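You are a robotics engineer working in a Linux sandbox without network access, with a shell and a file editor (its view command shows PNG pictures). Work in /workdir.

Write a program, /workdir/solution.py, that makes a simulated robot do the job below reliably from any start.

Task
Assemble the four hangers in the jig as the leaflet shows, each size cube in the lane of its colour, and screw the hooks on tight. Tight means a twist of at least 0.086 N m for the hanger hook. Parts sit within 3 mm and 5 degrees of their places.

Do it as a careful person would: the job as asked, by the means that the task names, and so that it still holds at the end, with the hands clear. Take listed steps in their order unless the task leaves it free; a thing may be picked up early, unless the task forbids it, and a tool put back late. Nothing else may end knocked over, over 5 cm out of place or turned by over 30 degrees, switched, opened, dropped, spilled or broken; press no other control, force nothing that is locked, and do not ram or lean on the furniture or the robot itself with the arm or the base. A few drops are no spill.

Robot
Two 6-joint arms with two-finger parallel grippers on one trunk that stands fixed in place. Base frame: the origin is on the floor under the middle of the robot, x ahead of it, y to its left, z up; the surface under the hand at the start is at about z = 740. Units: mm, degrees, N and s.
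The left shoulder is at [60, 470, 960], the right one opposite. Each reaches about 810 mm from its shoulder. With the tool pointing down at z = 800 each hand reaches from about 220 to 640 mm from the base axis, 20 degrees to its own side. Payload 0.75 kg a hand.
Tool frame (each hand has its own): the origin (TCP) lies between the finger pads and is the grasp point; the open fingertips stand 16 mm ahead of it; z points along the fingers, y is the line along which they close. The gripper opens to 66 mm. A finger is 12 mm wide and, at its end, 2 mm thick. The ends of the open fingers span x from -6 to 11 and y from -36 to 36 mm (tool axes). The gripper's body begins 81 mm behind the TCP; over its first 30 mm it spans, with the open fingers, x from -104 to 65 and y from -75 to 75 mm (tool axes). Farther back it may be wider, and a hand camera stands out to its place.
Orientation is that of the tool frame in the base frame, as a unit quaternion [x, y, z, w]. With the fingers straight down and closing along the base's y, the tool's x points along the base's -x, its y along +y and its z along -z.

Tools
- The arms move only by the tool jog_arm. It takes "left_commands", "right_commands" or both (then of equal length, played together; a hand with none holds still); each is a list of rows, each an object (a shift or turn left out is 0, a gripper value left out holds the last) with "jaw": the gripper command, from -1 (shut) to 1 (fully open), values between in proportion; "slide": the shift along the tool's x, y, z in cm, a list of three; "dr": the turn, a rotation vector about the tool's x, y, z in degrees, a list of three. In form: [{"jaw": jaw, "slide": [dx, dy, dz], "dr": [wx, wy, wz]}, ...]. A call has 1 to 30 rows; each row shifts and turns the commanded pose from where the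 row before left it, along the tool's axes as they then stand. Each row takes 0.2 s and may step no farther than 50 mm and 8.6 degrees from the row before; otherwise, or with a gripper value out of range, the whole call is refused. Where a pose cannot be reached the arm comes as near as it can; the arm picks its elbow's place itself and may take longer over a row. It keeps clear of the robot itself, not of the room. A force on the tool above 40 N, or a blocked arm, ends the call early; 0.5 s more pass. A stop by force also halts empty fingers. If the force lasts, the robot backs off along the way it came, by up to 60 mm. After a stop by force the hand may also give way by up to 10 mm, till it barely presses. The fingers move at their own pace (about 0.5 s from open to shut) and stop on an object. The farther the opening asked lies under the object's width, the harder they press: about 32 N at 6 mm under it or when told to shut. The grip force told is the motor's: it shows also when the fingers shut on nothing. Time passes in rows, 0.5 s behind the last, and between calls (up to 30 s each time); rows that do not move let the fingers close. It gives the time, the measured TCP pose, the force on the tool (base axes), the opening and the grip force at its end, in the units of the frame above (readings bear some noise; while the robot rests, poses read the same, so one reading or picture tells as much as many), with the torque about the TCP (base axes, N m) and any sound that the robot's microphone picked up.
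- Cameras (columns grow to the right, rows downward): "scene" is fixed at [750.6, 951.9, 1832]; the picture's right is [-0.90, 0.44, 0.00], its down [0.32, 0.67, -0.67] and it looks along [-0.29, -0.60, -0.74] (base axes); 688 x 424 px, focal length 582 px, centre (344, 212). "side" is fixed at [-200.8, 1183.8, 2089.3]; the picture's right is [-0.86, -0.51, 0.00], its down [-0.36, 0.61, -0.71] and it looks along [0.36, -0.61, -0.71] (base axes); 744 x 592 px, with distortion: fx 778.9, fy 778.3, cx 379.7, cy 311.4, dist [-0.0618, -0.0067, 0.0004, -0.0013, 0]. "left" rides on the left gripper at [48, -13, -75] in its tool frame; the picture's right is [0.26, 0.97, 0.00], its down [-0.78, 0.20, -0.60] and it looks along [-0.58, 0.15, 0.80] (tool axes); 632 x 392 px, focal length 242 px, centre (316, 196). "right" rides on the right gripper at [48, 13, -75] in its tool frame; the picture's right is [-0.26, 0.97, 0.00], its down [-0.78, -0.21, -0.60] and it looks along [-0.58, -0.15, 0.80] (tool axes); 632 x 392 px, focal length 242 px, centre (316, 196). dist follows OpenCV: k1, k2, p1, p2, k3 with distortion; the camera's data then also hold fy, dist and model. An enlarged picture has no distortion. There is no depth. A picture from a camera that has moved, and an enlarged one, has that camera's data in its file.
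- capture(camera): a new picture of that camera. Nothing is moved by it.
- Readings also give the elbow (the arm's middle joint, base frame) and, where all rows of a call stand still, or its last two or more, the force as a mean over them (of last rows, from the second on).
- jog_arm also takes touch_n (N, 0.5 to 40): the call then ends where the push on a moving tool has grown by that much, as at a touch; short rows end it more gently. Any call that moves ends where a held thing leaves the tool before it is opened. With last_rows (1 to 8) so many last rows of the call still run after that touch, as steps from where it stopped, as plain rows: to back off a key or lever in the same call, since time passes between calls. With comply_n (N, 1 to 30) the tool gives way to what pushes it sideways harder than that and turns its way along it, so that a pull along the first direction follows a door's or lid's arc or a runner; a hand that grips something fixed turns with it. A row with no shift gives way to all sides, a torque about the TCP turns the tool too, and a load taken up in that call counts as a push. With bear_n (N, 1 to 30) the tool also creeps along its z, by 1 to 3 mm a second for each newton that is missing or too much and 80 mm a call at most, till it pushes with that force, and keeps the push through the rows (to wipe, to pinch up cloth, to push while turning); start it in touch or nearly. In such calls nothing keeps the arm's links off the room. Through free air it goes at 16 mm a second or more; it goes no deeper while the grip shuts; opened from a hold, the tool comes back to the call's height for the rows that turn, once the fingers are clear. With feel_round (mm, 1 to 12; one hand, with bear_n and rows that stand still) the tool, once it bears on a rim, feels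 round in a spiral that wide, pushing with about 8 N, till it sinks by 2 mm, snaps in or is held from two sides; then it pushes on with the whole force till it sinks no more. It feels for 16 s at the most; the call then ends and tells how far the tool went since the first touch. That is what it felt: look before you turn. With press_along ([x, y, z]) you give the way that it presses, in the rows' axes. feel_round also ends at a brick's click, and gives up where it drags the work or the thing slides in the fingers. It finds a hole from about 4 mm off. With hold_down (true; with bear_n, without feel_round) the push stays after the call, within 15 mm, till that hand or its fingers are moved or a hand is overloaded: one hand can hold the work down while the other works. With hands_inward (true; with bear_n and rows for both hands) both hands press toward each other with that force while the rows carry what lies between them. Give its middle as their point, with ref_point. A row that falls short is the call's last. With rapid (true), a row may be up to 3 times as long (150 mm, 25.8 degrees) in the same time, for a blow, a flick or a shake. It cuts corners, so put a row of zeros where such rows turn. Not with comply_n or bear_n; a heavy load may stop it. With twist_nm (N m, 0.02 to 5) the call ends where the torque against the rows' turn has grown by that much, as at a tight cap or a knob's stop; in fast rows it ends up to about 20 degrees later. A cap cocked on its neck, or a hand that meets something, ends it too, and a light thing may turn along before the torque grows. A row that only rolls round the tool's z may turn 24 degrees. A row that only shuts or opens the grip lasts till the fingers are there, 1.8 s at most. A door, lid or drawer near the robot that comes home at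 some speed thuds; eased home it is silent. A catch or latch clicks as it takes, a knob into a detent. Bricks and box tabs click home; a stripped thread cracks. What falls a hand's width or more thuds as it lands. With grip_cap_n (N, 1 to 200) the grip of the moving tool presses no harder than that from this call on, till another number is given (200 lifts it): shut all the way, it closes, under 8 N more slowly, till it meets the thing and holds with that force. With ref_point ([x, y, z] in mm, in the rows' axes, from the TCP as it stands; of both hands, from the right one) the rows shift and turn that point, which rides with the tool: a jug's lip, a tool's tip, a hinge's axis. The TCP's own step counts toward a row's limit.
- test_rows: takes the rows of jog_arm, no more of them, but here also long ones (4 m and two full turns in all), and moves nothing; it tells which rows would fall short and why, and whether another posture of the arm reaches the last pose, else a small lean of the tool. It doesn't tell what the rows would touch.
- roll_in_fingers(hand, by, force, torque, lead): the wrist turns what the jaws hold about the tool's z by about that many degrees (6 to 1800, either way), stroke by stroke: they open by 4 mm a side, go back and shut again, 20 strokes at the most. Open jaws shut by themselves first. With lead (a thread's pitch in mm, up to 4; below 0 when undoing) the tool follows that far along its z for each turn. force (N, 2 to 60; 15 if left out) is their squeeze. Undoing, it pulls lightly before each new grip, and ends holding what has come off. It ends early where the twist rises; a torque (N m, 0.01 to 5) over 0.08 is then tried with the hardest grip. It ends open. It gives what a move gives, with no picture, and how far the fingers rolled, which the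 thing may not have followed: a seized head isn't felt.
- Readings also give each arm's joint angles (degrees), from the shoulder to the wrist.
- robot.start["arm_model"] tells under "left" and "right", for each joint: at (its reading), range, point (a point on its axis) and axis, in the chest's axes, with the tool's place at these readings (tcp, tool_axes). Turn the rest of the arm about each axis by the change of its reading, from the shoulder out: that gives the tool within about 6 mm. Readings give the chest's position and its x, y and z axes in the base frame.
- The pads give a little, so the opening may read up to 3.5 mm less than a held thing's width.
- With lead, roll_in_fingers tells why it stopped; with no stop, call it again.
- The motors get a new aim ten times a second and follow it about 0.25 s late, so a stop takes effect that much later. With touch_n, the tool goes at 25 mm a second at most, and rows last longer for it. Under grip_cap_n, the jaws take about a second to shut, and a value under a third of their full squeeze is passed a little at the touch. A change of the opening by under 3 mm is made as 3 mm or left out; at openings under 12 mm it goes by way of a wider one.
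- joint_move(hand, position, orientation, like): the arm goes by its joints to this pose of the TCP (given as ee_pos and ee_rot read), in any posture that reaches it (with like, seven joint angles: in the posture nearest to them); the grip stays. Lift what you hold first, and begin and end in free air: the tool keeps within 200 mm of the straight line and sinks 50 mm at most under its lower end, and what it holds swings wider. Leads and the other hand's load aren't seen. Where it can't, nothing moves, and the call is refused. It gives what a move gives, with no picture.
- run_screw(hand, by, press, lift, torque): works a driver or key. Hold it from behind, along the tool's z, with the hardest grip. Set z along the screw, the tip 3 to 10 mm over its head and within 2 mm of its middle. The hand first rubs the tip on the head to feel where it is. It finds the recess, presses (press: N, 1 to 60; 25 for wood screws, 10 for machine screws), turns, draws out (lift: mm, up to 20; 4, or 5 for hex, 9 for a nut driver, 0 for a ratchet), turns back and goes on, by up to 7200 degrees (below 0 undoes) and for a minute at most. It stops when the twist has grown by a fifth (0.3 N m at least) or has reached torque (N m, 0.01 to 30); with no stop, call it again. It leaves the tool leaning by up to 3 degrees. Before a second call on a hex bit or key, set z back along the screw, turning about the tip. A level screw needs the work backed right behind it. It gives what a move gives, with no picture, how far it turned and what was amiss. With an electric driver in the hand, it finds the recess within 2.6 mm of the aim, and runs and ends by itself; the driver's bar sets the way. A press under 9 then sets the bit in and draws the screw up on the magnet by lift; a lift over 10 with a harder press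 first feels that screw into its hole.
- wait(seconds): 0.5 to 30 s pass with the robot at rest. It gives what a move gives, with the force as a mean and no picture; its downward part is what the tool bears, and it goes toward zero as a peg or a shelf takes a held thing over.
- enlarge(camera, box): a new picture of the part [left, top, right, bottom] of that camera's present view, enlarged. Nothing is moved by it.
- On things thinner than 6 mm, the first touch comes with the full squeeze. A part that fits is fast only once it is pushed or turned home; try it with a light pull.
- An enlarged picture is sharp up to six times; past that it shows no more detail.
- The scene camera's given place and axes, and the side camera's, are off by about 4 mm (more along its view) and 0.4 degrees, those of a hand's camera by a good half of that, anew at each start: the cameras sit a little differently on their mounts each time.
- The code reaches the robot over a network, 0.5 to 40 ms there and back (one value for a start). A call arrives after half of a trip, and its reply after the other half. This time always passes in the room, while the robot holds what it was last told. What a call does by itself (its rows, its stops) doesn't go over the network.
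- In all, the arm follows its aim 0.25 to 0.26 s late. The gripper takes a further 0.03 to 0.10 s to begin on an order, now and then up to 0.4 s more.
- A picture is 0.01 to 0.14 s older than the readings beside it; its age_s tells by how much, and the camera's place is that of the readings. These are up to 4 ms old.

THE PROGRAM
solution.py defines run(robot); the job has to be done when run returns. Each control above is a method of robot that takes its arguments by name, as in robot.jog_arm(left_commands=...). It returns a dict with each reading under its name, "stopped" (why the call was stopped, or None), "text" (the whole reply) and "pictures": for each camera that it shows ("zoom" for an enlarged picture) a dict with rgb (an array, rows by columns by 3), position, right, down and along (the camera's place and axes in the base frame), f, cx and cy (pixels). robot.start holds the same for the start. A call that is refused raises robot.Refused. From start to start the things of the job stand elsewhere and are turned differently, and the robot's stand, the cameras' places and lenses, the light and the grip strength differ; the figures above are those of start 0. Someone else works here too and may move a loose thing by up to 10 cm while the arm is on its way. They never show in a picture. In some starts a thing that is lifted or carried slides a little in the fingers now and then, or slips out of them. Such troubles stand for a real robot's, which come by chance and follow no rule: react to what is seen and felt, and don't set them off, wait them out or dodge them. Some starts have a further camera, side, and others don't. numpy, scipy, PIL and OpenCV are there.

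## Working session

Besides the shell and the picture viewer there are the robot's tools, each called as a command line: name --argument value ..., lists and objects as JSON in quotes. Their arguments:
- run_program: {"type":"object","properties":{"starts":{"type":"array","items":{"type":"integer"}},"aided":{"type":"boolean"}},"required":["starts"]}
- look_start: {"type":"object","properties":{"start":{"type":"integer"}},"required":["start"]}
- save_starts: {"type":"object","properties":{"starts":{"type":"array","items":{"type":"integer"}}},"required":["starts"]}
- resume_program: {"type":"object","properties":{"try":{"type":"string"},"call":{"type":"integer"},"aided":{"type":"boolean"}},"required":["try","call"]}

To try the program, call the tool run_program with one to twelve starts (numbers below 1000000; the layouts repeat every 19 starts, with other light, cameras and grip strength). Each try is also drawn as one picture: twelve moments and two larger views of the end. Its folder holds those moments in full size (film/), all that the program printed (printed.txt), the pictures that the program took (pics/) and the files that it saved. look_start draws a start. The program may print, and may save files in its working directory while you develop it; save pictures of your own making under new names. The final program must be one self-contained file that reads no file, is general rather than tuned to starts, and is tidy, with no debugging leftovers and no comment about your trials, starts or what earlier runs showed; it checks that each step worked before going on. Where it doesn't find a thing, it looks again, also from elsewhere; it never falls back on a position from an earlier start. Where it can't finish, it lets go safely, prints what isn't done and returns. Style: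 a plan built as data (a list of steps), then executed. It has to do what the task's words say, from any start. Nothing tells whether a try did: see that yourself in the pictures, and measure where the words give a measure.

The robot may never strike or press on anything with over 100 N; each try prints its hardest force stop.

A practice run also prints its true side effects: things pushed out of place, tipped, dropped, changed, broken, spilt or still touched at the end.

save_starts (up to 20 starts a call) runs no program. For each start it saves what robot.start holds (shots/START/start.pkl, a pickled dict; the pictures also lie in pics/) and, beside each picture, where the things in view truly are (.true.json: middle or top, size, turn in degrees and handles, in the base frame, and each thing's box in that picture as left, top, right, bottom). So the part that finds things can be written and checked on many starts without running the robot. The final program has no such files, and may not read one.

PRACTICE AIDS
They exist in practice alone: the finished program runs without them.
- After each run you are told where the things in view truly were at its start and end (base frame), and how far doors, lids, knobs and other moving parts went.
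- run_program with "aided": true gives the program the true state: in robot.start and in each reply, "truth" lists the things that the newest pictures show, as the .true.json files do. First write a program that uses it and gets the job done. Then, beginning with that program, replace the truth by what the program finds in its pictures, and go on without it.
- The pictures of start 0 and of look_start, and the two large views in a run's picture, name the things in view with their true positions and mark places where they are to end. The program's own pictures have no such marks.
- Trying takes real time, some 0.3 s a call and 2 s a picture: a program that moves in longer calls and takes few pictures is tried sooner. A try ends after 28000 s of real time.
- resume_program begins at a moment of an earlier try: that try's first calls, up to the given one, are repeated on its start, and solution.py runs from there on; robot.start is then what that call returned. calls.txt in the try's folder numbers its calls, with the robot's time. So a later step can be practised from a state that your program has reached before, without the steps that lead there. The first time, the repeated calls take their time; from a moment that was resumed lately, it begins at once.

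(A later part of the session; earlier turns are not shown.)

View /tmp/m0.png

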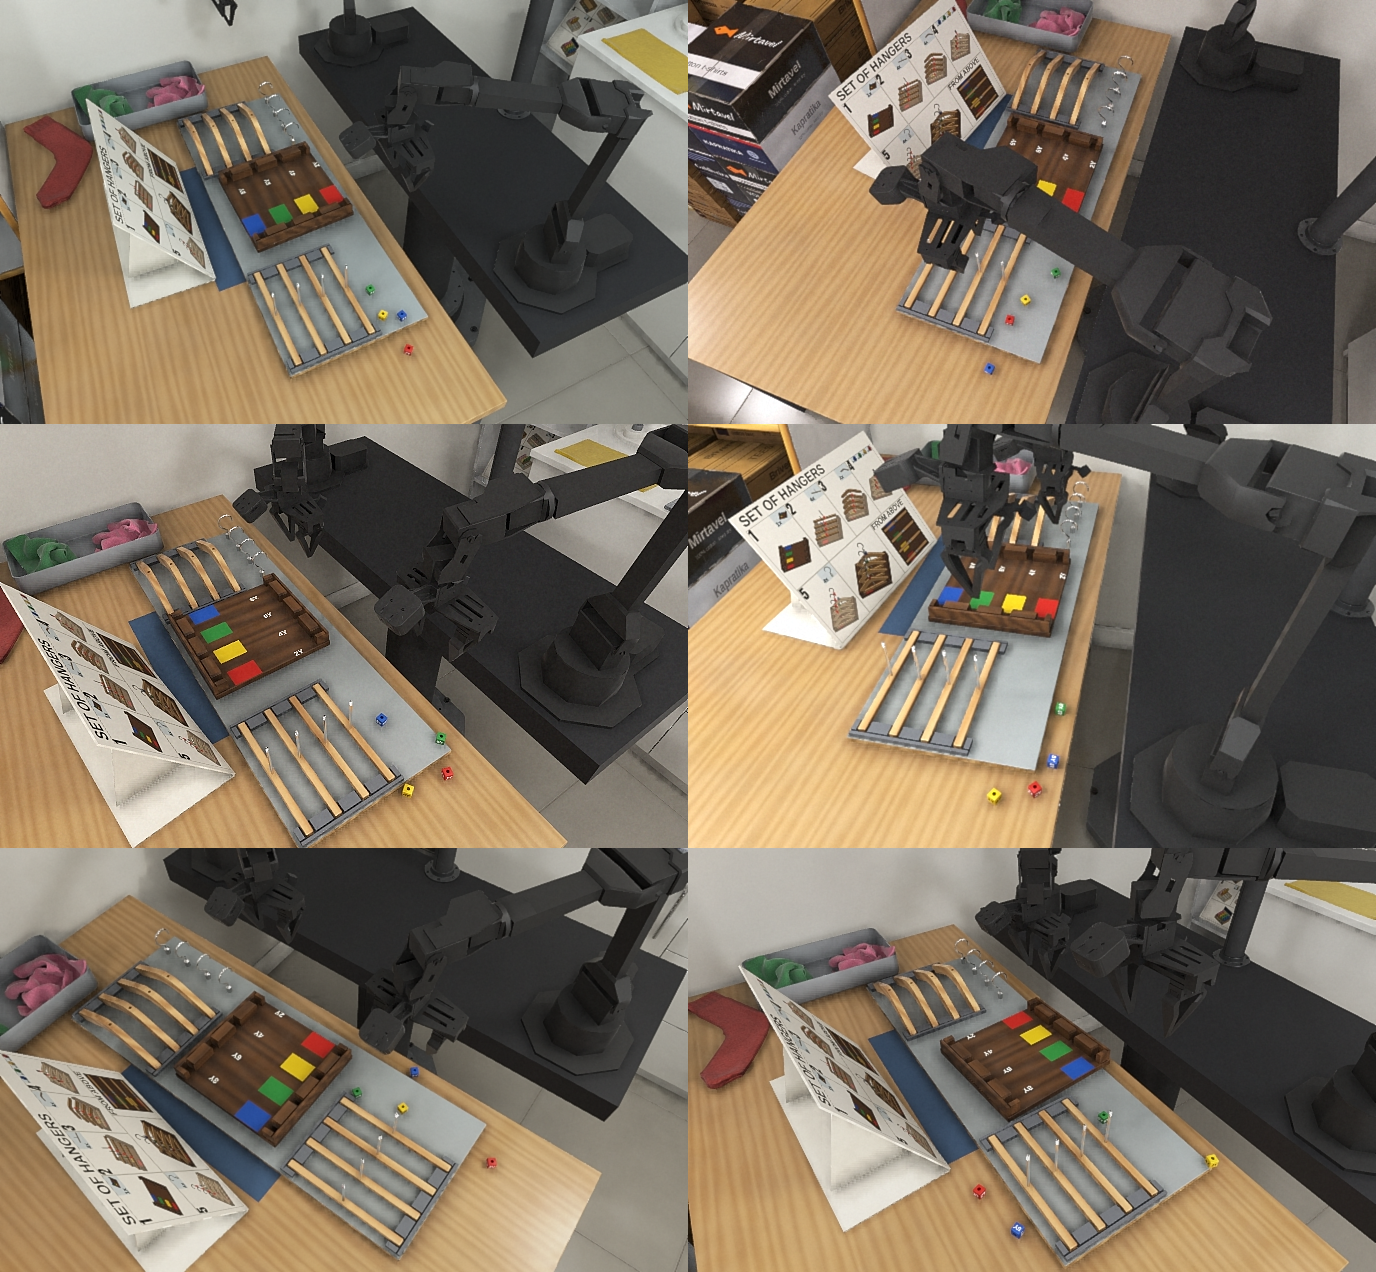

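View /tmp/m6.png

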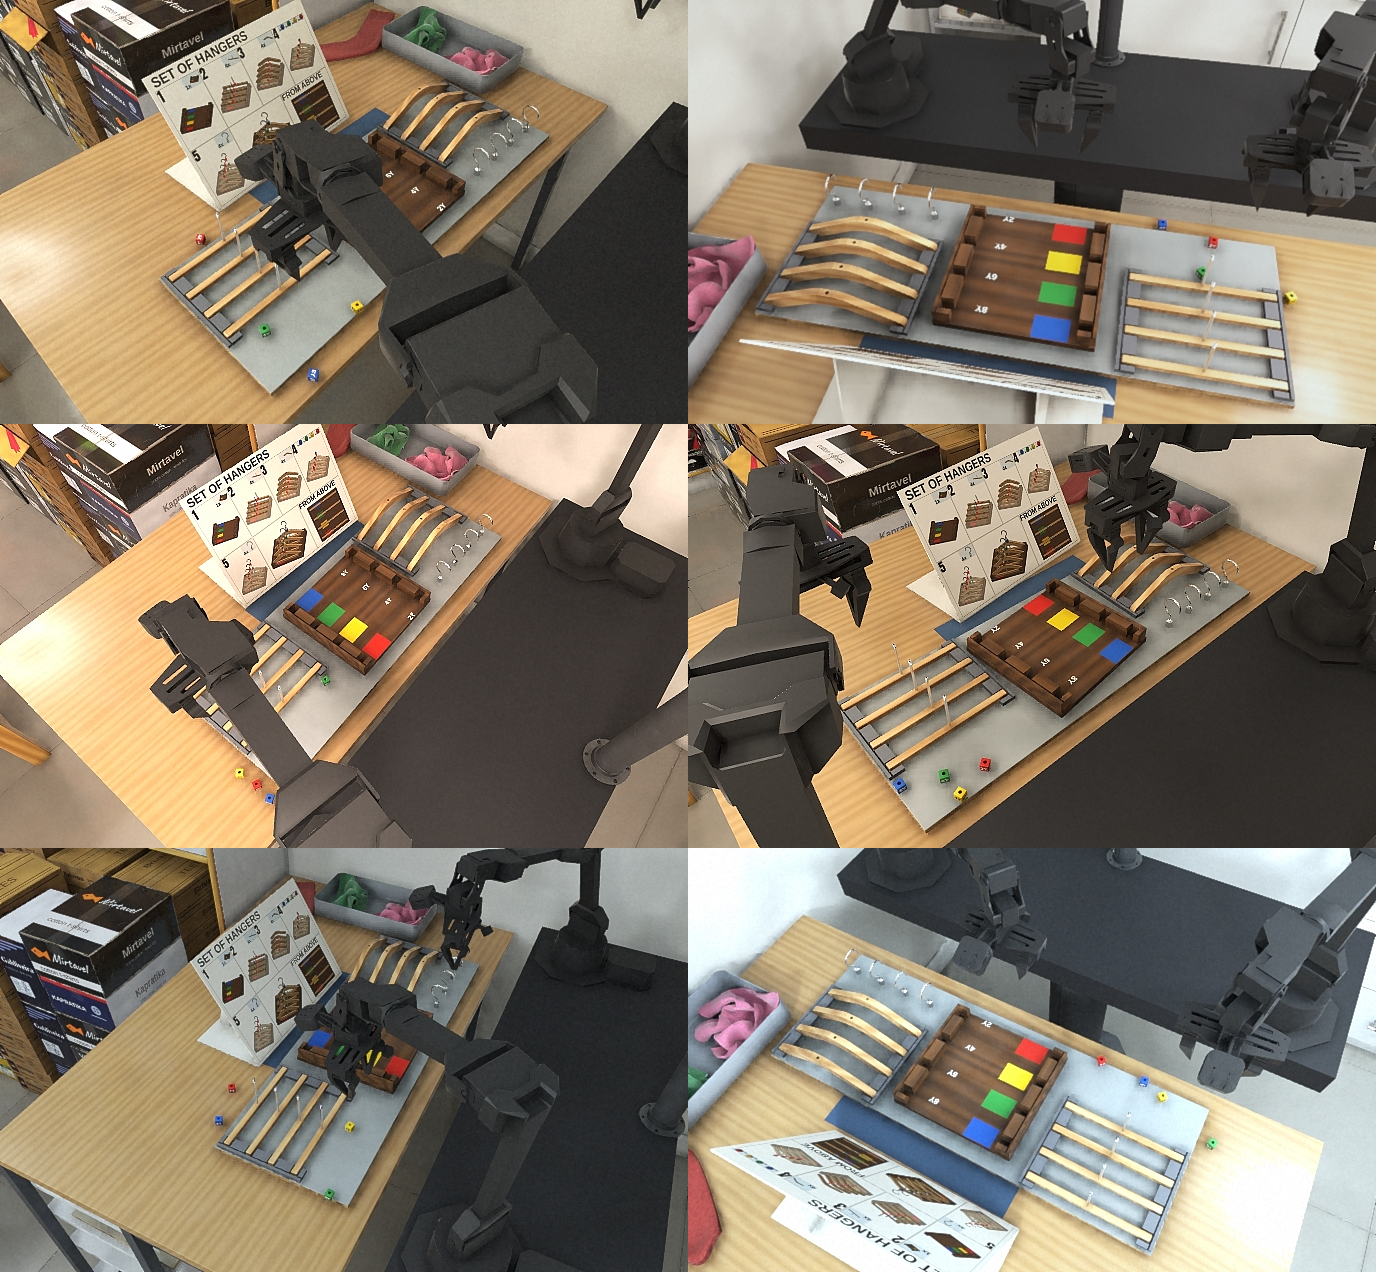

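View /tmp/m12.png

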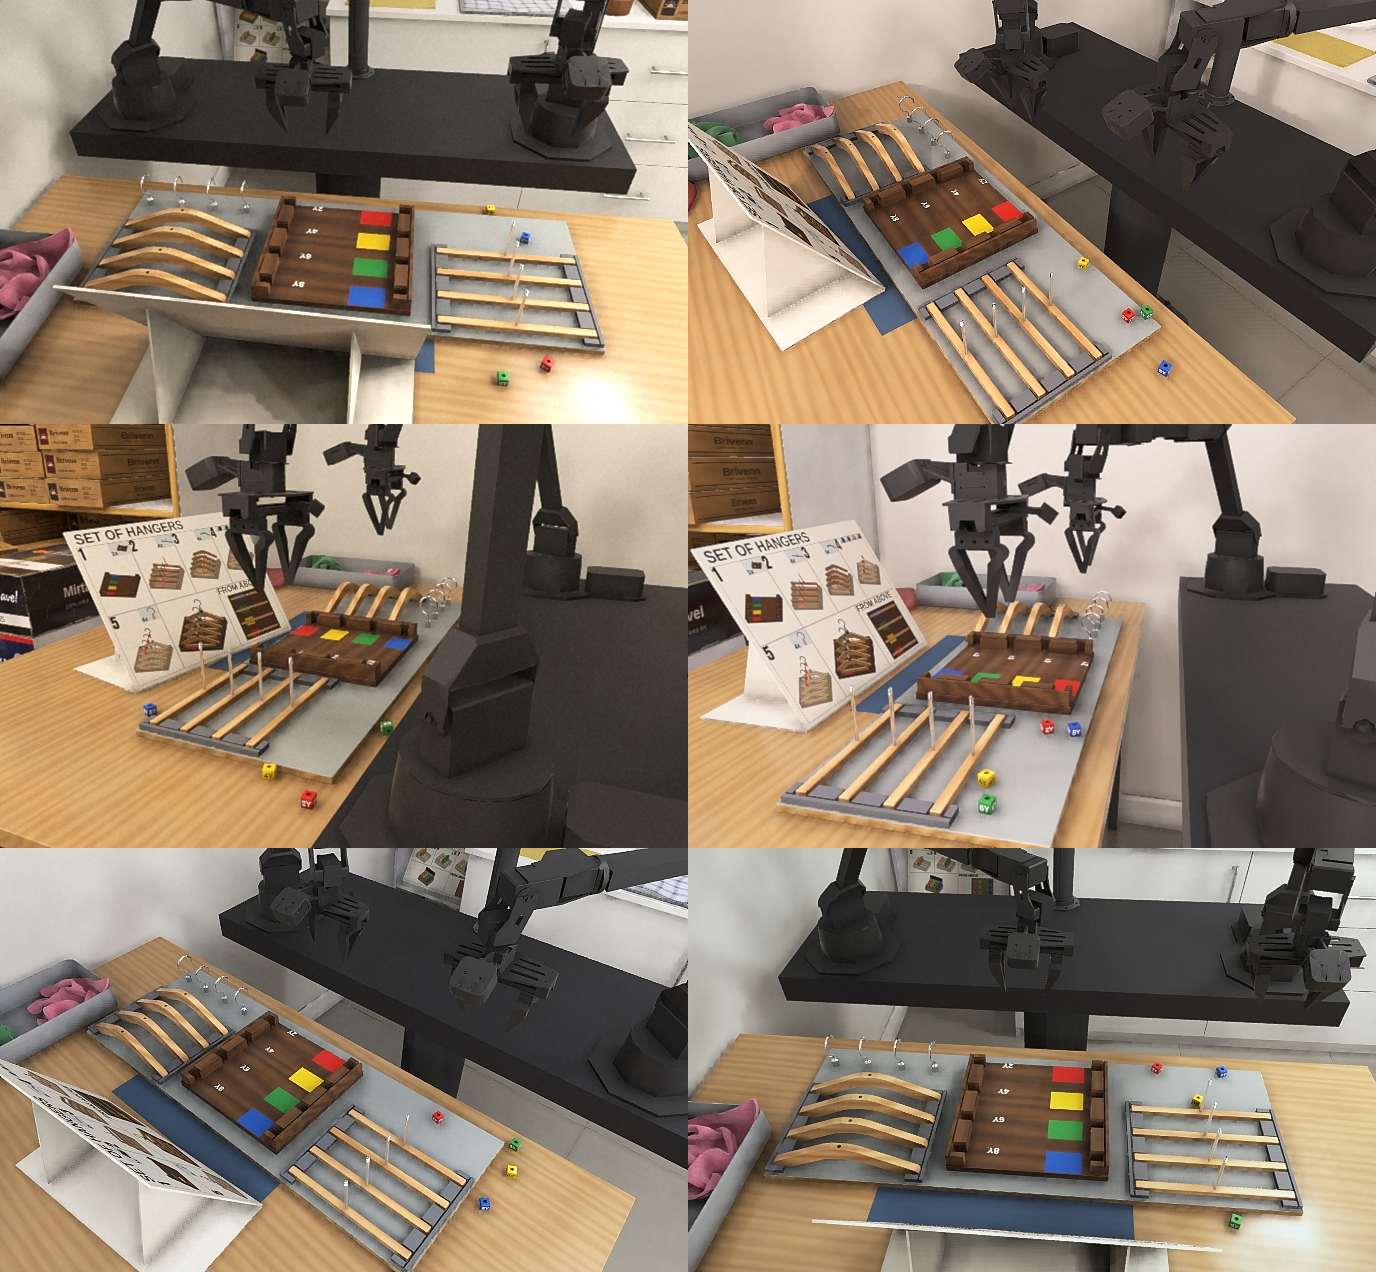

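```bash
cd /workdir; cat > solution.py <<'E'
import numpy as np, json
from PIL import Image
def proj(c,p):
    d=np.array(p,float)-c['position']; z=d@c['along']
    return c['cx']+c['f']*(d@c['right'])/z, c['cy']+c['f']*(d@c['down'])/z
def run(robot):
    print(robot.start.get('truth'))
    print(dir(robot))
    c=robot.start['pictures']['scene']
    boxes=[[170,20,380,230],[180,40,290,130],[240,20,350,110],[200,110,310,200],[260,70,370,160]]
    for b in boxes:
        r=robot.enlarge(camera='scene',box=b)
        z=r['pictures']['zoom']; print({k:v for k,v in z.items() if k!='rgb'}, z['rgb'].shape)
    print(r.keys()); print(r['text'])
    for name,p in dict(jig=(415,-20,770),hook=(305,-293,790),yoke=(440,-323,790),bar=(440,283,790),cube=(308,448,748)).items():
        for cam in ['scene','side']:
            c=robot.start['pictures'][cam]
            u,v=proj(c,p); h=70 if name in('jig','yoke','bar') else 45
            try: r=robot.enlarge(camera=cam,box=[int(u-h*1.3),int(v-h),int(u+h*1.3),int(v+h)])
            except robot.Refused as e: print(e)
E
```

```text
(no output)
```

run_program --starts '[8]' --aided true

```text
start 8: the program ran to its end; ended at 0 s after 15 calls; force stops 0; side effects: none; picture: runs/002_start8/film.png
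truly, at the start (base frame, mm): hanger jig middle [415.0, -20.0, 771.0], turned -90.0 degrees; hanger bar middle [385.0, 283.0, 799.0], turned -90.0 degrees; hanger yoke middle [385.0, -323.0, 781.0], turned -90.0 degrees; red size cube middle [308.0, 448.0, 748.0], turned 65.0 degrees; hanger bar middle [440.0, 283.0, 799.0], turned -90.0 degrees; hanger yoke middle [440.0, -323.0, 781.0], turned -90.0 degrees; yellow size cube middle [352.0, 453.0, 748.0], turned -138.0 degrees; hanger bar middle [495.0, 283.0, 799.0], turned -90.0 degrees; hanger yoke middle [495.0, -323.0, 781.0], turned -90.0 degrees; green size cube middle [347.0, 183.0, 760.0], turned -109.0 degrees; hanger bar middle [550.0, 283.0, 799.0], turned -90.0 degrees; hanger yoke middle [550.0, -323.0, 781.0], turned -90.0 degrees; blue size cube middle [268.0, 451.0, 748.0], turned 24.0 degrees; hanger hook middle [305.0, -225.0, 789.0], turned 0.0 degrees; hanger hook middle [305.0, -293.0, 789.0], turned 0.0 degrees; hanger hook middle [305.0, -361.0, 789.0], turned 0.0 degrees
truly, at the end (base frame, mm): hanger jig middle [415.0, -20.0, 771.0], turned -90.0 degrees; hanger bar middle [385.0, 283.0, 799.0], turned -90.0 degrees; hanger yoke middle [385.0, -323.0, 781.0], turned -90.0 degrees; red size cube middle [308.0, 448.0, 748.0], turned 65.0 degrees; hanger bar middle [440.0, 283.0, 799.0], turned -90.0 degrees; hanger yoke middle [440.0, -323.0, 781.0], turned -90.0 degrees; yellow size cube middle [352.0, 453.0, 748.0], turned -138.0 degrees; hanger bar middle [495.0, 283.0, 799.0], turned -90.0 degrees; hanger yoke middle [495.0, -323.0, 781.0], turned -90.0 degrees; green size cube middle [347.0, 183.0, 760.0], turned -109.0 degrees; hanger bar middle [550.0, 283.0, 799.0], turned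 -90.0 degrees; hanger yoke middle [550.0, -323.0, 781.0], turned -90.0 degrees; blue size cube middle [268.0, 451.0, 748.0], turned 24.0 degrees; hanger hook middle [305.0, -225.0, 789.0], turned 0.0 degrees; hanger hook middle [305.0, -293.0, 789.0], turned 0.0 degrees; hanger hook middle [305.0, -361.0, 789.0], turned 0.0 degrees
0], 'size': [250.0, 14.0, 58.0], 'yaw': -90.0, 'tilt': 0, 'foot_top_z': [752.0, 810.0]}, {'name': 'blue size cube', 'centre': [268.0, 451.0, 748.0], 'size': [16.0, 16.0, 16.0], 'yaw': 24.0, 'tilt': 0, 'foot_top_z': [740.0, 756.0]}, {'name': 'hanger hook', 'centre': [305.0, -225.0, 789.0], 'size': [44.0, 13.0, 75.0], 'yaw': 0.0, 'tilt': 0, 'foot_top_z': [752.0, 827.0]}, {'name': 'hanger hook', 'centre': [305.0, -293.0, 789.0], 'size': [44.0, 13.0, 75.0], 'yaw': 0.0, 'tilt': 0, 'foot_top_z': [752.0, 827.0]}, {'name': 'hanger hook', 'centre': [305.0, -361.0, 789.0], 'size': [44.0, 13.0, 75.0], 'yaw': 0.0, 'tilt': 0, 'foot_top_z': [752.0, 827.0]}]
['Refused', '__class__', '__delattr__', '__dict__', '__dir__', '__doc__', '__eq__', '__firstlineno__', '__format__', '__ge__', '__getattr__', '__getattribute__', '__getstate__', '__gt__', '__hash__', '__init__', '__init_subclass__', '__le__', '__lt__', '__module__', '__ne__', '__new__', '__reduce__', '__reduce_ex__', '__repr__', '__setattr__', '__sizeof__', '__static_attributes__', '__str__', '__subclasshook__', '__weakref__', '_answer', '_n', 'start']
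{'position': array([  10.6,  522.5, 1762.4]), 'right': array([-0.7749, -0.6321,  0.    ]), 'down': array([-0.5449,  0.6679, -0.5069]), 'along': array([ 0.3205, -0.3928, -0.862 ]), 'f': 979.4, 'cx': 483.3, 'cy': 387.7, 'age_s': 0.042} (424, 688, 3)
{'position': array([  10.6,  522.5, 1762.4]), 'right': array([-0.7749, -0.6321,  0.    ]), 'down': array([-0.5449,  0.6679, -0.5069]), 'along': array([ 0.3205, -0.3928, -0.862 ]), 'f': 2285.3, 'cx': 857.5, 'cy': 810.3, 'age_s': 0.019} (424, 688, 3)
{'position': array([  10.6,  522.5, 1762.4]), 'right': array([-0.7749, -0.6321,  0.    ]), 'down': array([-0.5449,  0.6679, -0.5069]), 'along': array([ 0.3205, -0.3928, -0.862 ]), 'f': 2285.3, 'cx': 574.8, 'cy': 904.5, 'age_s': 0.029} (424, 688, 3)
{'position': array([  10.6,  522.5, 1762.4]), 'right': array([-0.7749, -0.6321,  0.    ]), 'down': array([-0.5449,  0.6679, -0.5069]), 'along': array([ 0.3205, -0.3928, -0.862 ]), 'f': 2285.3, 'cx': 763.3, 'cy': 480.5, 'age_s': 0.049} (424, 688, 3)
{'position': array([  10.6,  522.5, 1762.4]), 'right': array([-0.7749, -0.6321,  0.    ]), 'down': array([-0.5449,  0.6679, -0.5069]), 'along': array([ 0.3205, -0.3928, -0.862 ]), 'f': 2285.3, 'cx': 480.6, 'cy': 669.0, 'age_s': 0.046} (424, 688, 3)
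dict_keys(['stopped', 'text', '4.71 times; it has an f, cx and cy of its own', 'truth', 'pictures'])
4.71 times; it has an f, cx and cy of its own
```

```bash
cd /workdir; ls -R runs/002_start8; cat runs/002_start8/calls.txt
```

```text
runs/002_start8:
calls.txt
film
film.png
pics
printed.txt
solution.py

runs/002_start8/film:
00_0s.png
01_0s.png
02_0s.png
03_0s.png
04_0s.png
05_0s.png
06_0s.png
07_0s.png
08_0s.png
09_0s.png
10_0s.png
11_0s.png

runs/002_start8/pics:
000_left.json
000_left.png
000_right.json
000_right.png
000_scene.json
000_scene.png
000_side.json
000_side.png
001_zoom.json
001_zoom.png
002_zoom.json
002_zoom.png
003_zoom.json
003_zoom.png
004_zoom.json
004_zoom.png
005_zoom.json
005_zoom.png
006_zoom.json
006_zoom.png
007_zoom.json
007_zoom.png
008_zoom.json
008_zoom.png
009_zoom.json
009_zoom.png
010_zoom.json
010_zoom.png
011_zoom.json
011_zoom.png
012_zoom.json
012_zoom.png
013_zoom.json
013_zoom.png
014_zoom.json
014_zoom.png
015_zoom.json
015_zoom.png
1 0.1 s enlarge
2 0.1 s enlarge
3 0.1 s enlarge
4 0.1 s enlarge
5 0.1 s enlarge
6 0.2 s enlarge
7 0.2 s enlarge
8 0.2 s enlarge
9 0.2 s enlarge
10 0.2 s enlarge
11 0.3 s enlarge
12 0.3 s enlarge
13 0.3 s enlarge
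14 0.3 s enlarge
15 0.3 s enlarge
```

View /workdir/runs/002_start8/film.png

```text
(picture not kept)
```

```bash
cd /workdir; cat > mont.py <<'E'
import sys
from PIL import Image, ImageDraw
def mont(files,out,cols=2,scale=1.0,crop=None,label=True):
    ims=[Image.open(f).convert('RGB') for f in files]
    if crop: ims=[i.crop(crop) for i in ims]
    w=int(max(i.size[0] for i in ims)*scale);h=int(max(i.size[1] for i in ims)*scale)
    rows=(len(ims)+cols-1)//cols
    W=Image.new('RGB',(w*cols,h*rows))
    for j,i in enumerate(ims):
        i=i.resize((int(i.size[0]*scale),int(i.size[1]*scale)),Image.LANCZOS)
        if label: ImageDraw.Draw(i).text((3,3),files[j].split('/')[-1][:-4],fill=(255,0,255))
        W.paste(i,((j%cols)*w,(j//cols)*h))
    W.save(out)
if __name__=='__main__':
    mont(sys.argv[4:],sys.argv[1],int(sys.argv[2]),float(sys.argv[3]))
E
python3 mont.py /tmp/a.png 2 1.1 runs/002_start8/pics/00[2-5]_zoom.png; python3 mont.py /tmp/b.png 2 1 runs/002_start8/pics/00[6-9]_zoom.png runs/002_start8/pics/01[01]_zoom.png
```

```text
(no output)
```

View /tmp/a.png

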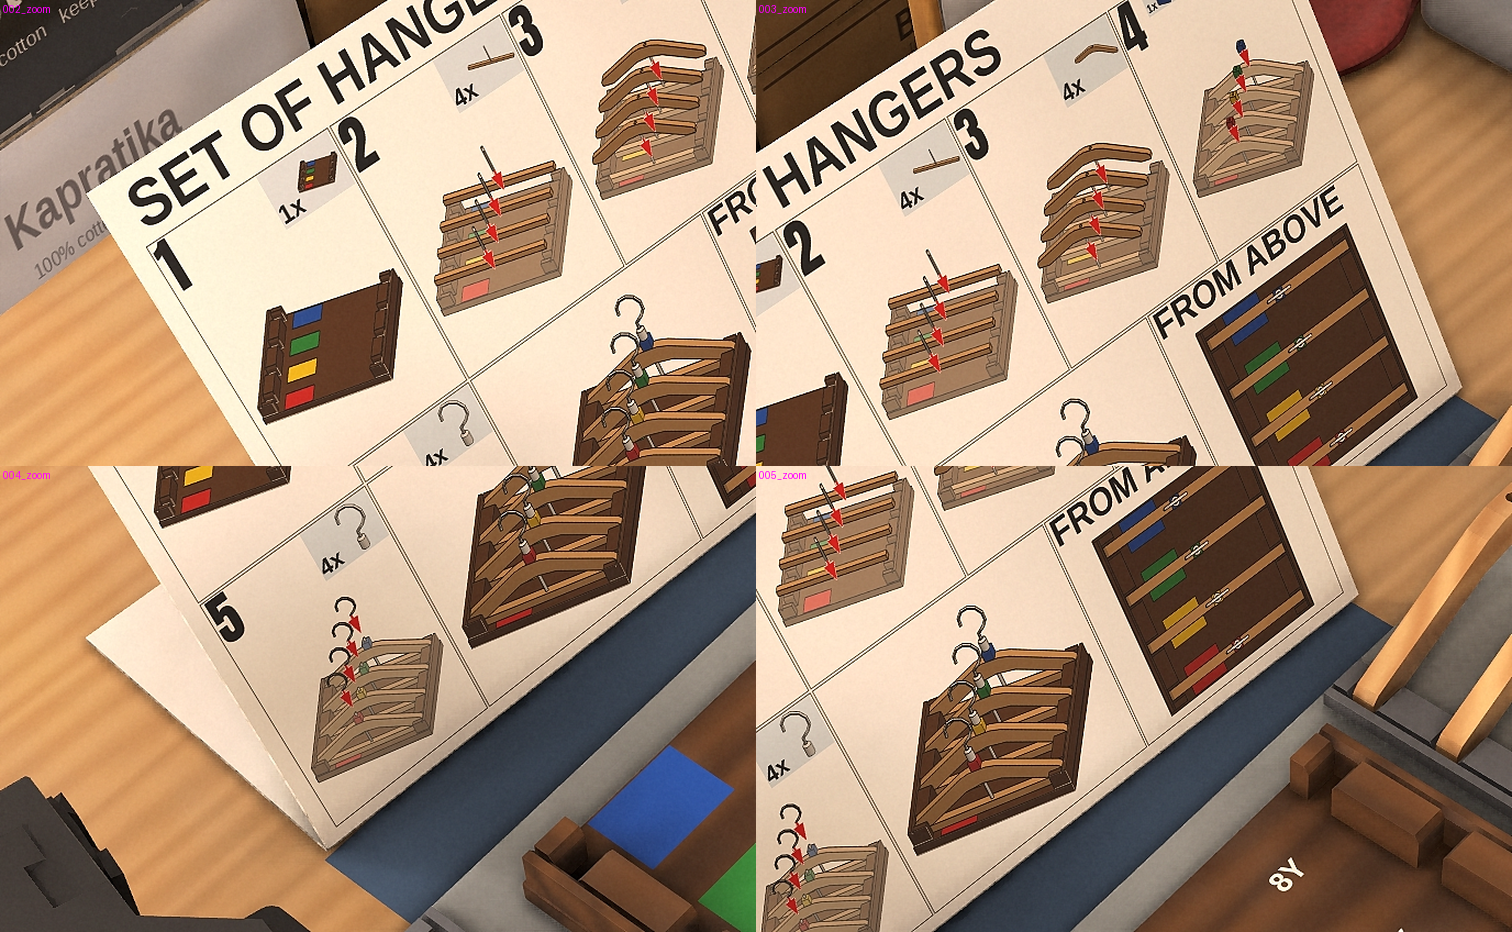

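View /tmp/b.png

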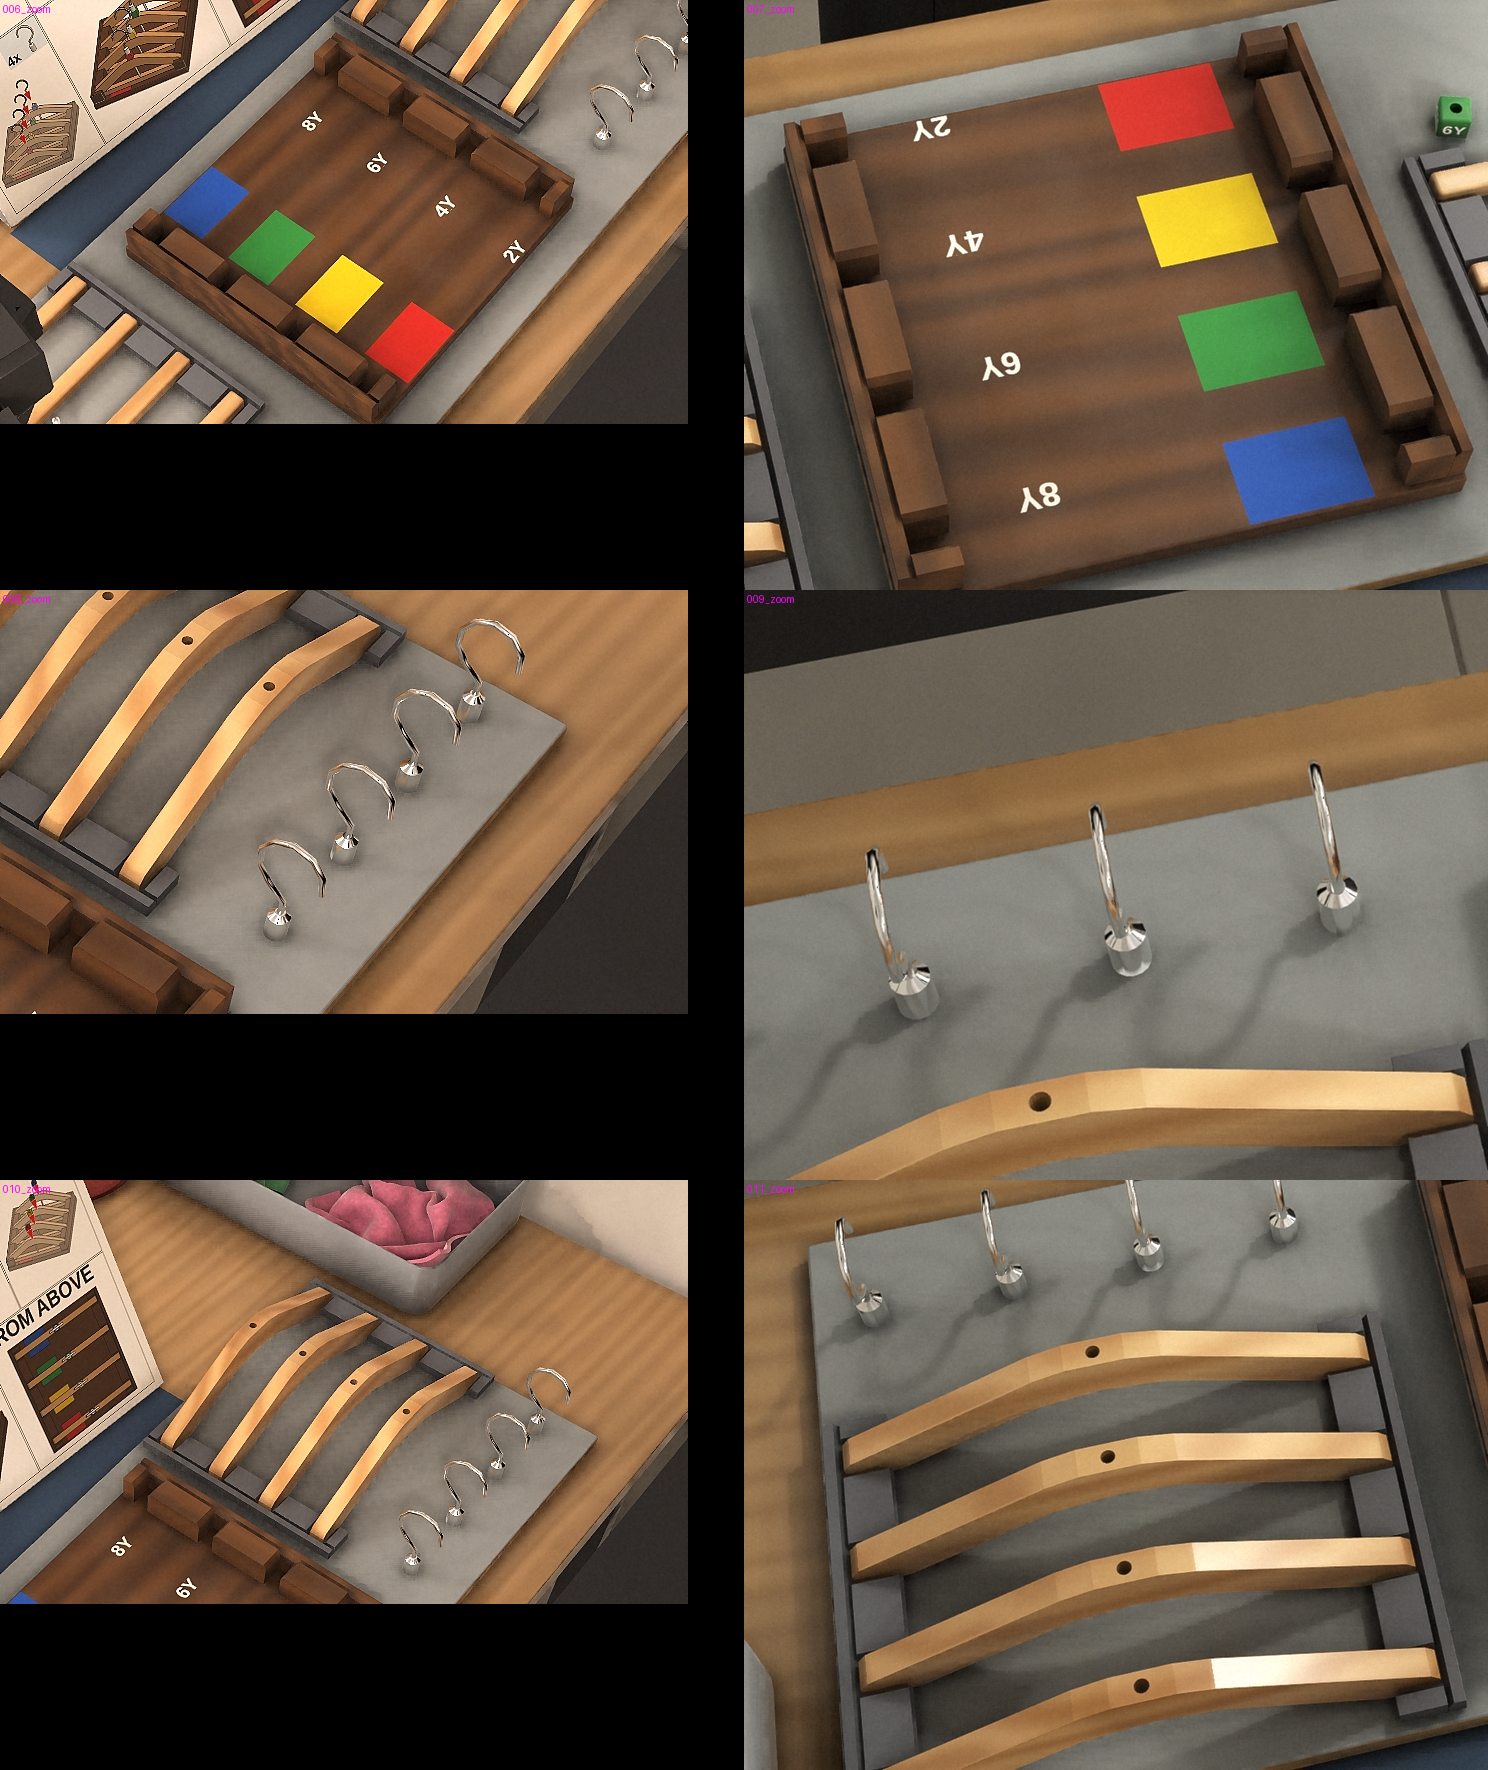

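```bash
mkdir -p /workdir/dev; cd /workdir; cat > dev/base0.py <<'E'
import numpy as np, json, time, pickle, os
from scipy.spatial.transform import Rotation as Rot
def proj(c,p):
    d=np.array(p,float)-c['position']; z=d@c['along']
    return c['cx']+c['f']*(d@c['right'])/z, c['cy']+c['f']*(d@c['down'])/z
DOWN=np.diag([-1.,1,-1])
def Rz(a): return Rot.from_euler('z',a,degrees=True).as_matrix()
def Ry(a): return Rot.from_euler('y',a,degrees=True).as_matrix()
def Rx(a): return Rot.from_euler('x',a,degrees=True).as_matrix()
def ori(az,tilt,roll=0): return Rz(az)@Ry(-tilt)@DOWN@Rz(roll)
LOG=[]
class A:
    def __init__(s,robot,side):
        s.robot=robot; s.side=side; s.r=robot.start
        s.p,s.R=s.read()
    def read(s): return np.array(s.r[s.side+'_ee_pos']),Rot.from_quat(s.r[s.side+'_ee_rot']).as_matrix()
    def rows(s,p,R,jaw=None,step=30,astep=7,n=None):
        p=np.array(p,float)
        rv=Rot.from_matrix(s.R.T@R).as_rotvec(degrees=True)
        n=n or max(1,int(np.ceil(max(np.linalg.norm(p-s.p)/step,np.linalg.norm(rv)/astep))))
        d=(p-s.p)/n; out=[]
        for i in range(n):
            row={'slide':list(map(float,s.R.T@d/10)),'dr':list(map(float,rv/n))}
            if jaw is not None: row['jaw']=jaw
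            s.R=s.R@Rot.from_rotvec(rv/n,degrees=True).as_matrix(); s.p=s.p+d
            out.append(row)
        return out
    def go(s,p,R=None,jaw=None,hold=0,tag='',kw={},**k):
        rows=s.rows(p,s.R if R is None else R,jaw,**k)+[{}]*hold
        for i in range(0,len(rows),30):
            t=time.time()
            s.r=s.robot.jog_arm(**{s.side+'_commands':rows[i:i+30]},**kw)
        pp,RR=s.read()
        LOG.append(dict(side=s.side,tag=tag,cp=s.p.copy(),cR=s.R.copy(),r={k:v for k,v in s.r.items() if k!='pictures'}))
        print(tag,s.side,'t',s.r['t'],'cmd',s.p.round(1),'err',(pp-s.p).round(1),Rot.from_matrix(RR@s.R.T).as_rotvec(degrees=True).round(2),s.r[s.side+'_joint angles'],s.r[s.side+'_ft_force'],s.r[s.side+'_moment'],s.r['stopped'] or '', 'wall %.1f'%(time.time()-t),list(s.r.get('pictures',{})))
        return s.r
def zoom(robot,cam,c,p,k=6):
    u,v=proj(c,p); H,W=c['rgb'].shape[:2]
    box=[u-W/2/k,v-H/2/k,u+W/2/k,v+H/2/k]
    try: return robot.enlarge(camera=cam,box=[float(b) for b in box])
    except robot.Refused as e: print('refused',e)
E
cat dev/base0.py > solution.py; cat >> solution.py <<'E'
def run(robot):
    print(os.getcwd())
    L=A(robot,'left');R=A(robot,'right')
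    for i in range(3): L.go(L.p,tag='zero')
    print(L.r['text'])
    L.go([300,560,1050],ori(10,0),tag='park')
    R.go([330,-300,1100],ori(20,0),tag='park')
    R.go([330,-480,1100],ori(0,0),tag='park')
    t=time.time()
    for cam in ['scene','side']:
        c=robot.start['pictures'][cam]
        for p in [(400,-120,770),(530,-120,770),(400,80,770),(530,80,770),(435,283,810),(460,180,760),(435,-323,790),(460,-220,770),(355,-260,790),(322,214,760)]:
            zoom(robot,cam,c,p)
    print('zoom time',time.time()-t)
    L.go([500,100,1000],ori(-40,10),tag='far')
    for i in range(3): L.go(L.p,tag='zero')
    for d in np.eye(3):
        for s in [1]*6+[-1]*10+[1]*4:
            L.go(L.p+d*s*1.5,tag='step')
    pickle.dump(LOG,open('log.pkl','wb'))
E
```

```text
(no output)
```

run_program --starts '[17]'

```text
start 17: the program ran to its end; ended at 58 s after 90 calls; force stops 0; side effects: none; picture: runs/003_start17/film.png
truly, at the start (base frame, mm): hanger jig middle [465.0, -20.0, 771.0], turned -90.0 degrees; hanger bar middle [435.0, 283.0, 799.0], turned -90.0 degrees; hanger yoke middle [435.0, -323.0, 781.0], turned -90.0 degrees; red size cube middle [322.0, 214.0, 760.0], turned 51.0 degrees; hanger bar middle [490.0, 283.0, 799.0], turned -90.0 degrees; hanger yoke middle [490.0, -323.0, 781.0], turned -90.0 degrees; yellow size cube middle [404.0, 282.0, 760.0], turned -121.0 degrees; hanger bar middle [545.0, 283.0, 799.0], turned -90.0 degrees; hanger yoke middle [545.0, -323.0, 781.0], turned -90.0 degrees; green size cube middle [647.0, 311.0, 748.0], turned 160.0 degrees; hanger bar middle [600.0, 283.0, 799.0], turned -90.0 degrees; hanger yoke middle [600.0, -323.0, 781.0], turned -90.0 degrees; blue size cube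 middle [323.0, 339.0, 760.0], turned -70.0 degrees; hanger hook middle [355.0, -225.0, 789.0], turned 0.0 degrees; hanger hook middle [355.0, -293.0, 789.0], turned 0.0 degrees; hanger hook middle [355.0, -361.0, 789.0], turned 0.0 degrees
truly, at the end (base frame, mm): hanger jig middle [465.0, -20.0, 771.0], turned -90.0 degrees; hanger bar middle [435.0, 283.0, 799.0], turned -90.0 degrees; hanger yoke middle [435.0, -323.0, 781.0], turned -90.0 degrees; red size cube middle [322.0, 214.0, 760.0], turned 51.0 degrees; hanger bar middle [490.0, 283.0, 799.0], turned -90.0 degrees; hanger yoke middle [490.0, -323.0, 781.0], turned -90.0 degrees; yellow size cube middle [404.0, 282.0, 760.0], turned -121.0 degrees; hanger bar middle [545.0, 283.0, 799.0], turned -90.0 degrees; hanger yoke middle [545.0, -323.0, 781.0], turned -90.0 degrees; green size cube middle [647.0, 311.0, 748.0], turned 160.0 degrees; hanger bar middle [600.0, 283.0, 799.0], turned -90.0 degrees; hanger yoke middle [600.0, -323.0, 781.0], turned -90.0 degrees; blue size cube middle [323.0, 339.0, 760.0], turned -70.0 degrees; hanger hook middle [355.0, -225.0, 789.0], turned 0.0 degrees; hanger hook middle [355.0, -293.0, 789.0], turned 0.0 degrees; hanger hook middle [355.0, -361.0, 789.0], turned 0.0 degrees
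2, 44.0, 0.0, 33.4, -0.2, 93.5, 0.3] [-2.8, 2.1, -1.6] [-0.05, -0.03, 0.02]  wall 0.3 []
step left t 48.8 cmd [ 500.   100.  1007.5] err [ 0.4 -1.4 -5.2] [0.64 0.49 0.13] [40.2, 44.1, 0.0, 33.4, -0.2, 93.5, 0.3] [2.2, -2.6, 1.9] [0.04, 0.04, 0.03]  wall 0.3 []
step left t 49.5 cmd [ 500.  100. 1006.] err [ 0.2 -1.4 -8.7] [0.97 0.74 0.14] [40.2, 44.1, 0.0, 34.2, -0.2, 92.9, 0.3] [4.1, -3.7, 1.8] [0.04, 0.08, -0.02]  wall 0.3 []
step left t 50.3 cmd [ 500.   100.  1004.5] err [ 0.5 -1.4 -7.2] [0.86 0.78 0.13] [40.2, 44.1, 0.0, 34.3, -0.2, 92.8, 0.3] [2.3, -2.1, 0.8] [0.03, 0.03, 0.02]  wall 0.3 []
step left t 51.0 cmd [ 500.  100. 1003.] err [  0.6  -1.4 -10.7] [1.05 0.95 0.13] [40.2, 44.1, 0.0, 35.1, -0.2, 92.2, 0.3] [4.5, -3.8, 1.8] [0.08, 0.02, 0.02]  wall 0.5 []
step left t 51.7 cmd [ 500.   100.  1001.5] err [  0.4  -1.3 -13.9] [1.23 1.14 0.17] [40.2, 44.2, 0.0, 36.0, -0.2, 91.7, 0.3] [5.0, -4.3, 2.0] [0.04, 0.06, 0.02]  wall 0.3 []
step left t 52.4 cmd [ 500.  100. 1000.] err [  0.9  -1.3 -13.4] [1.23 1.14 0.17] [40.2, 44.1, 0.0, 36.2, -0.2, 91.4, 0.2] [4.4, -4.5, 1.1] [0.07, 0.09, 0.01]  wall 0.3 []
step left t 53.1 cmd [500.  100.  998.5] err [  0.6  -1.1 -13.7] [1.27 1.24 0.17] [40.2, 44.1, 0.0, 36.7, -0.2, 91.1, 0.2] [5.6, -4.6, 1.7] [0.05, 0.03, 0.0]  wall 0.3 []
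step left t 53.9 cmd [500. 100. 997.] err [  0.9  -1.3 -12.3] [1.23 1.14 0.17] [40.2, 44.1, 0.0, 36.8, -0.2, 90.9, 0.2] [5.0, -3.8, 2.3] [0.05, 0.07, 0.0]  wall 0.3 []
step left t 54.6 cmd [500.  100.  995.5] err [  1.2  -1.4 -13.6] [1.23 1.14 0.17] [40.2, 43.9, 0.0, 37.5, -0.2, 90.3, 0.2] [3.1, -2.6, 0.0] [-0.04, -0.01, 0.02]  wall 0.3 []
step left t 55.3 cmd [500. 100. 994.] err [  1.   -1.8 -13. ] [1.23 1.14 0.17] [40.2, 44.0, 0.0, 37.6, -0.2, 90.2, 0.2] [4.4, -3.6, 1.1] [0.04, 0.03, 0.01]  wall 0.3 []
step left t 56.0 cmd [500.  100.  995.5] err [  0.9  -1.7 -14.4] [1.23 1.13 0.13] [40.2, 43.9, 0.0, 37.6, -0.2, 90.1, 0.2] [0.5, -0.1, -0.7] [-0.03, -0.08, 0.0]  wall 0.3 []
step left t 56.7 cmd [500. 100. 997.] err [  0.8  -1.1 -14.4] [1.23 1.14 0.17] [40.2, 43.9, 0.0, 37.4, -0.2, 90.4, 0.2] [-0.2, -0.1, -1.6] [-0.06, -0.09, 0.01]  wall 0.5 []
step left t 57.4 cmd [500.  100.  998.5] err [  0.6  -0.9 -14.7] [1.23 1.14 0.17] [40.2, 43.8, 0.0, 37.2, -0.2, 90.6, 0.2] [0.0, 0.7, -1.2] [-0.08, -0.07, 0.02]  wall 0.3 []
step left t 58.1 cmd [ 500.  100. 1000.] err [  0.7  -1.  -11.3] [1.01 0.85 0.13] [40.2, 43.8, 0.0, 36.5, -0.2, 91.1, 0.2] [-0.8, 1.6, -1.6] [-0.05, -0.06, 0.03]  wall 0.3 []
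```

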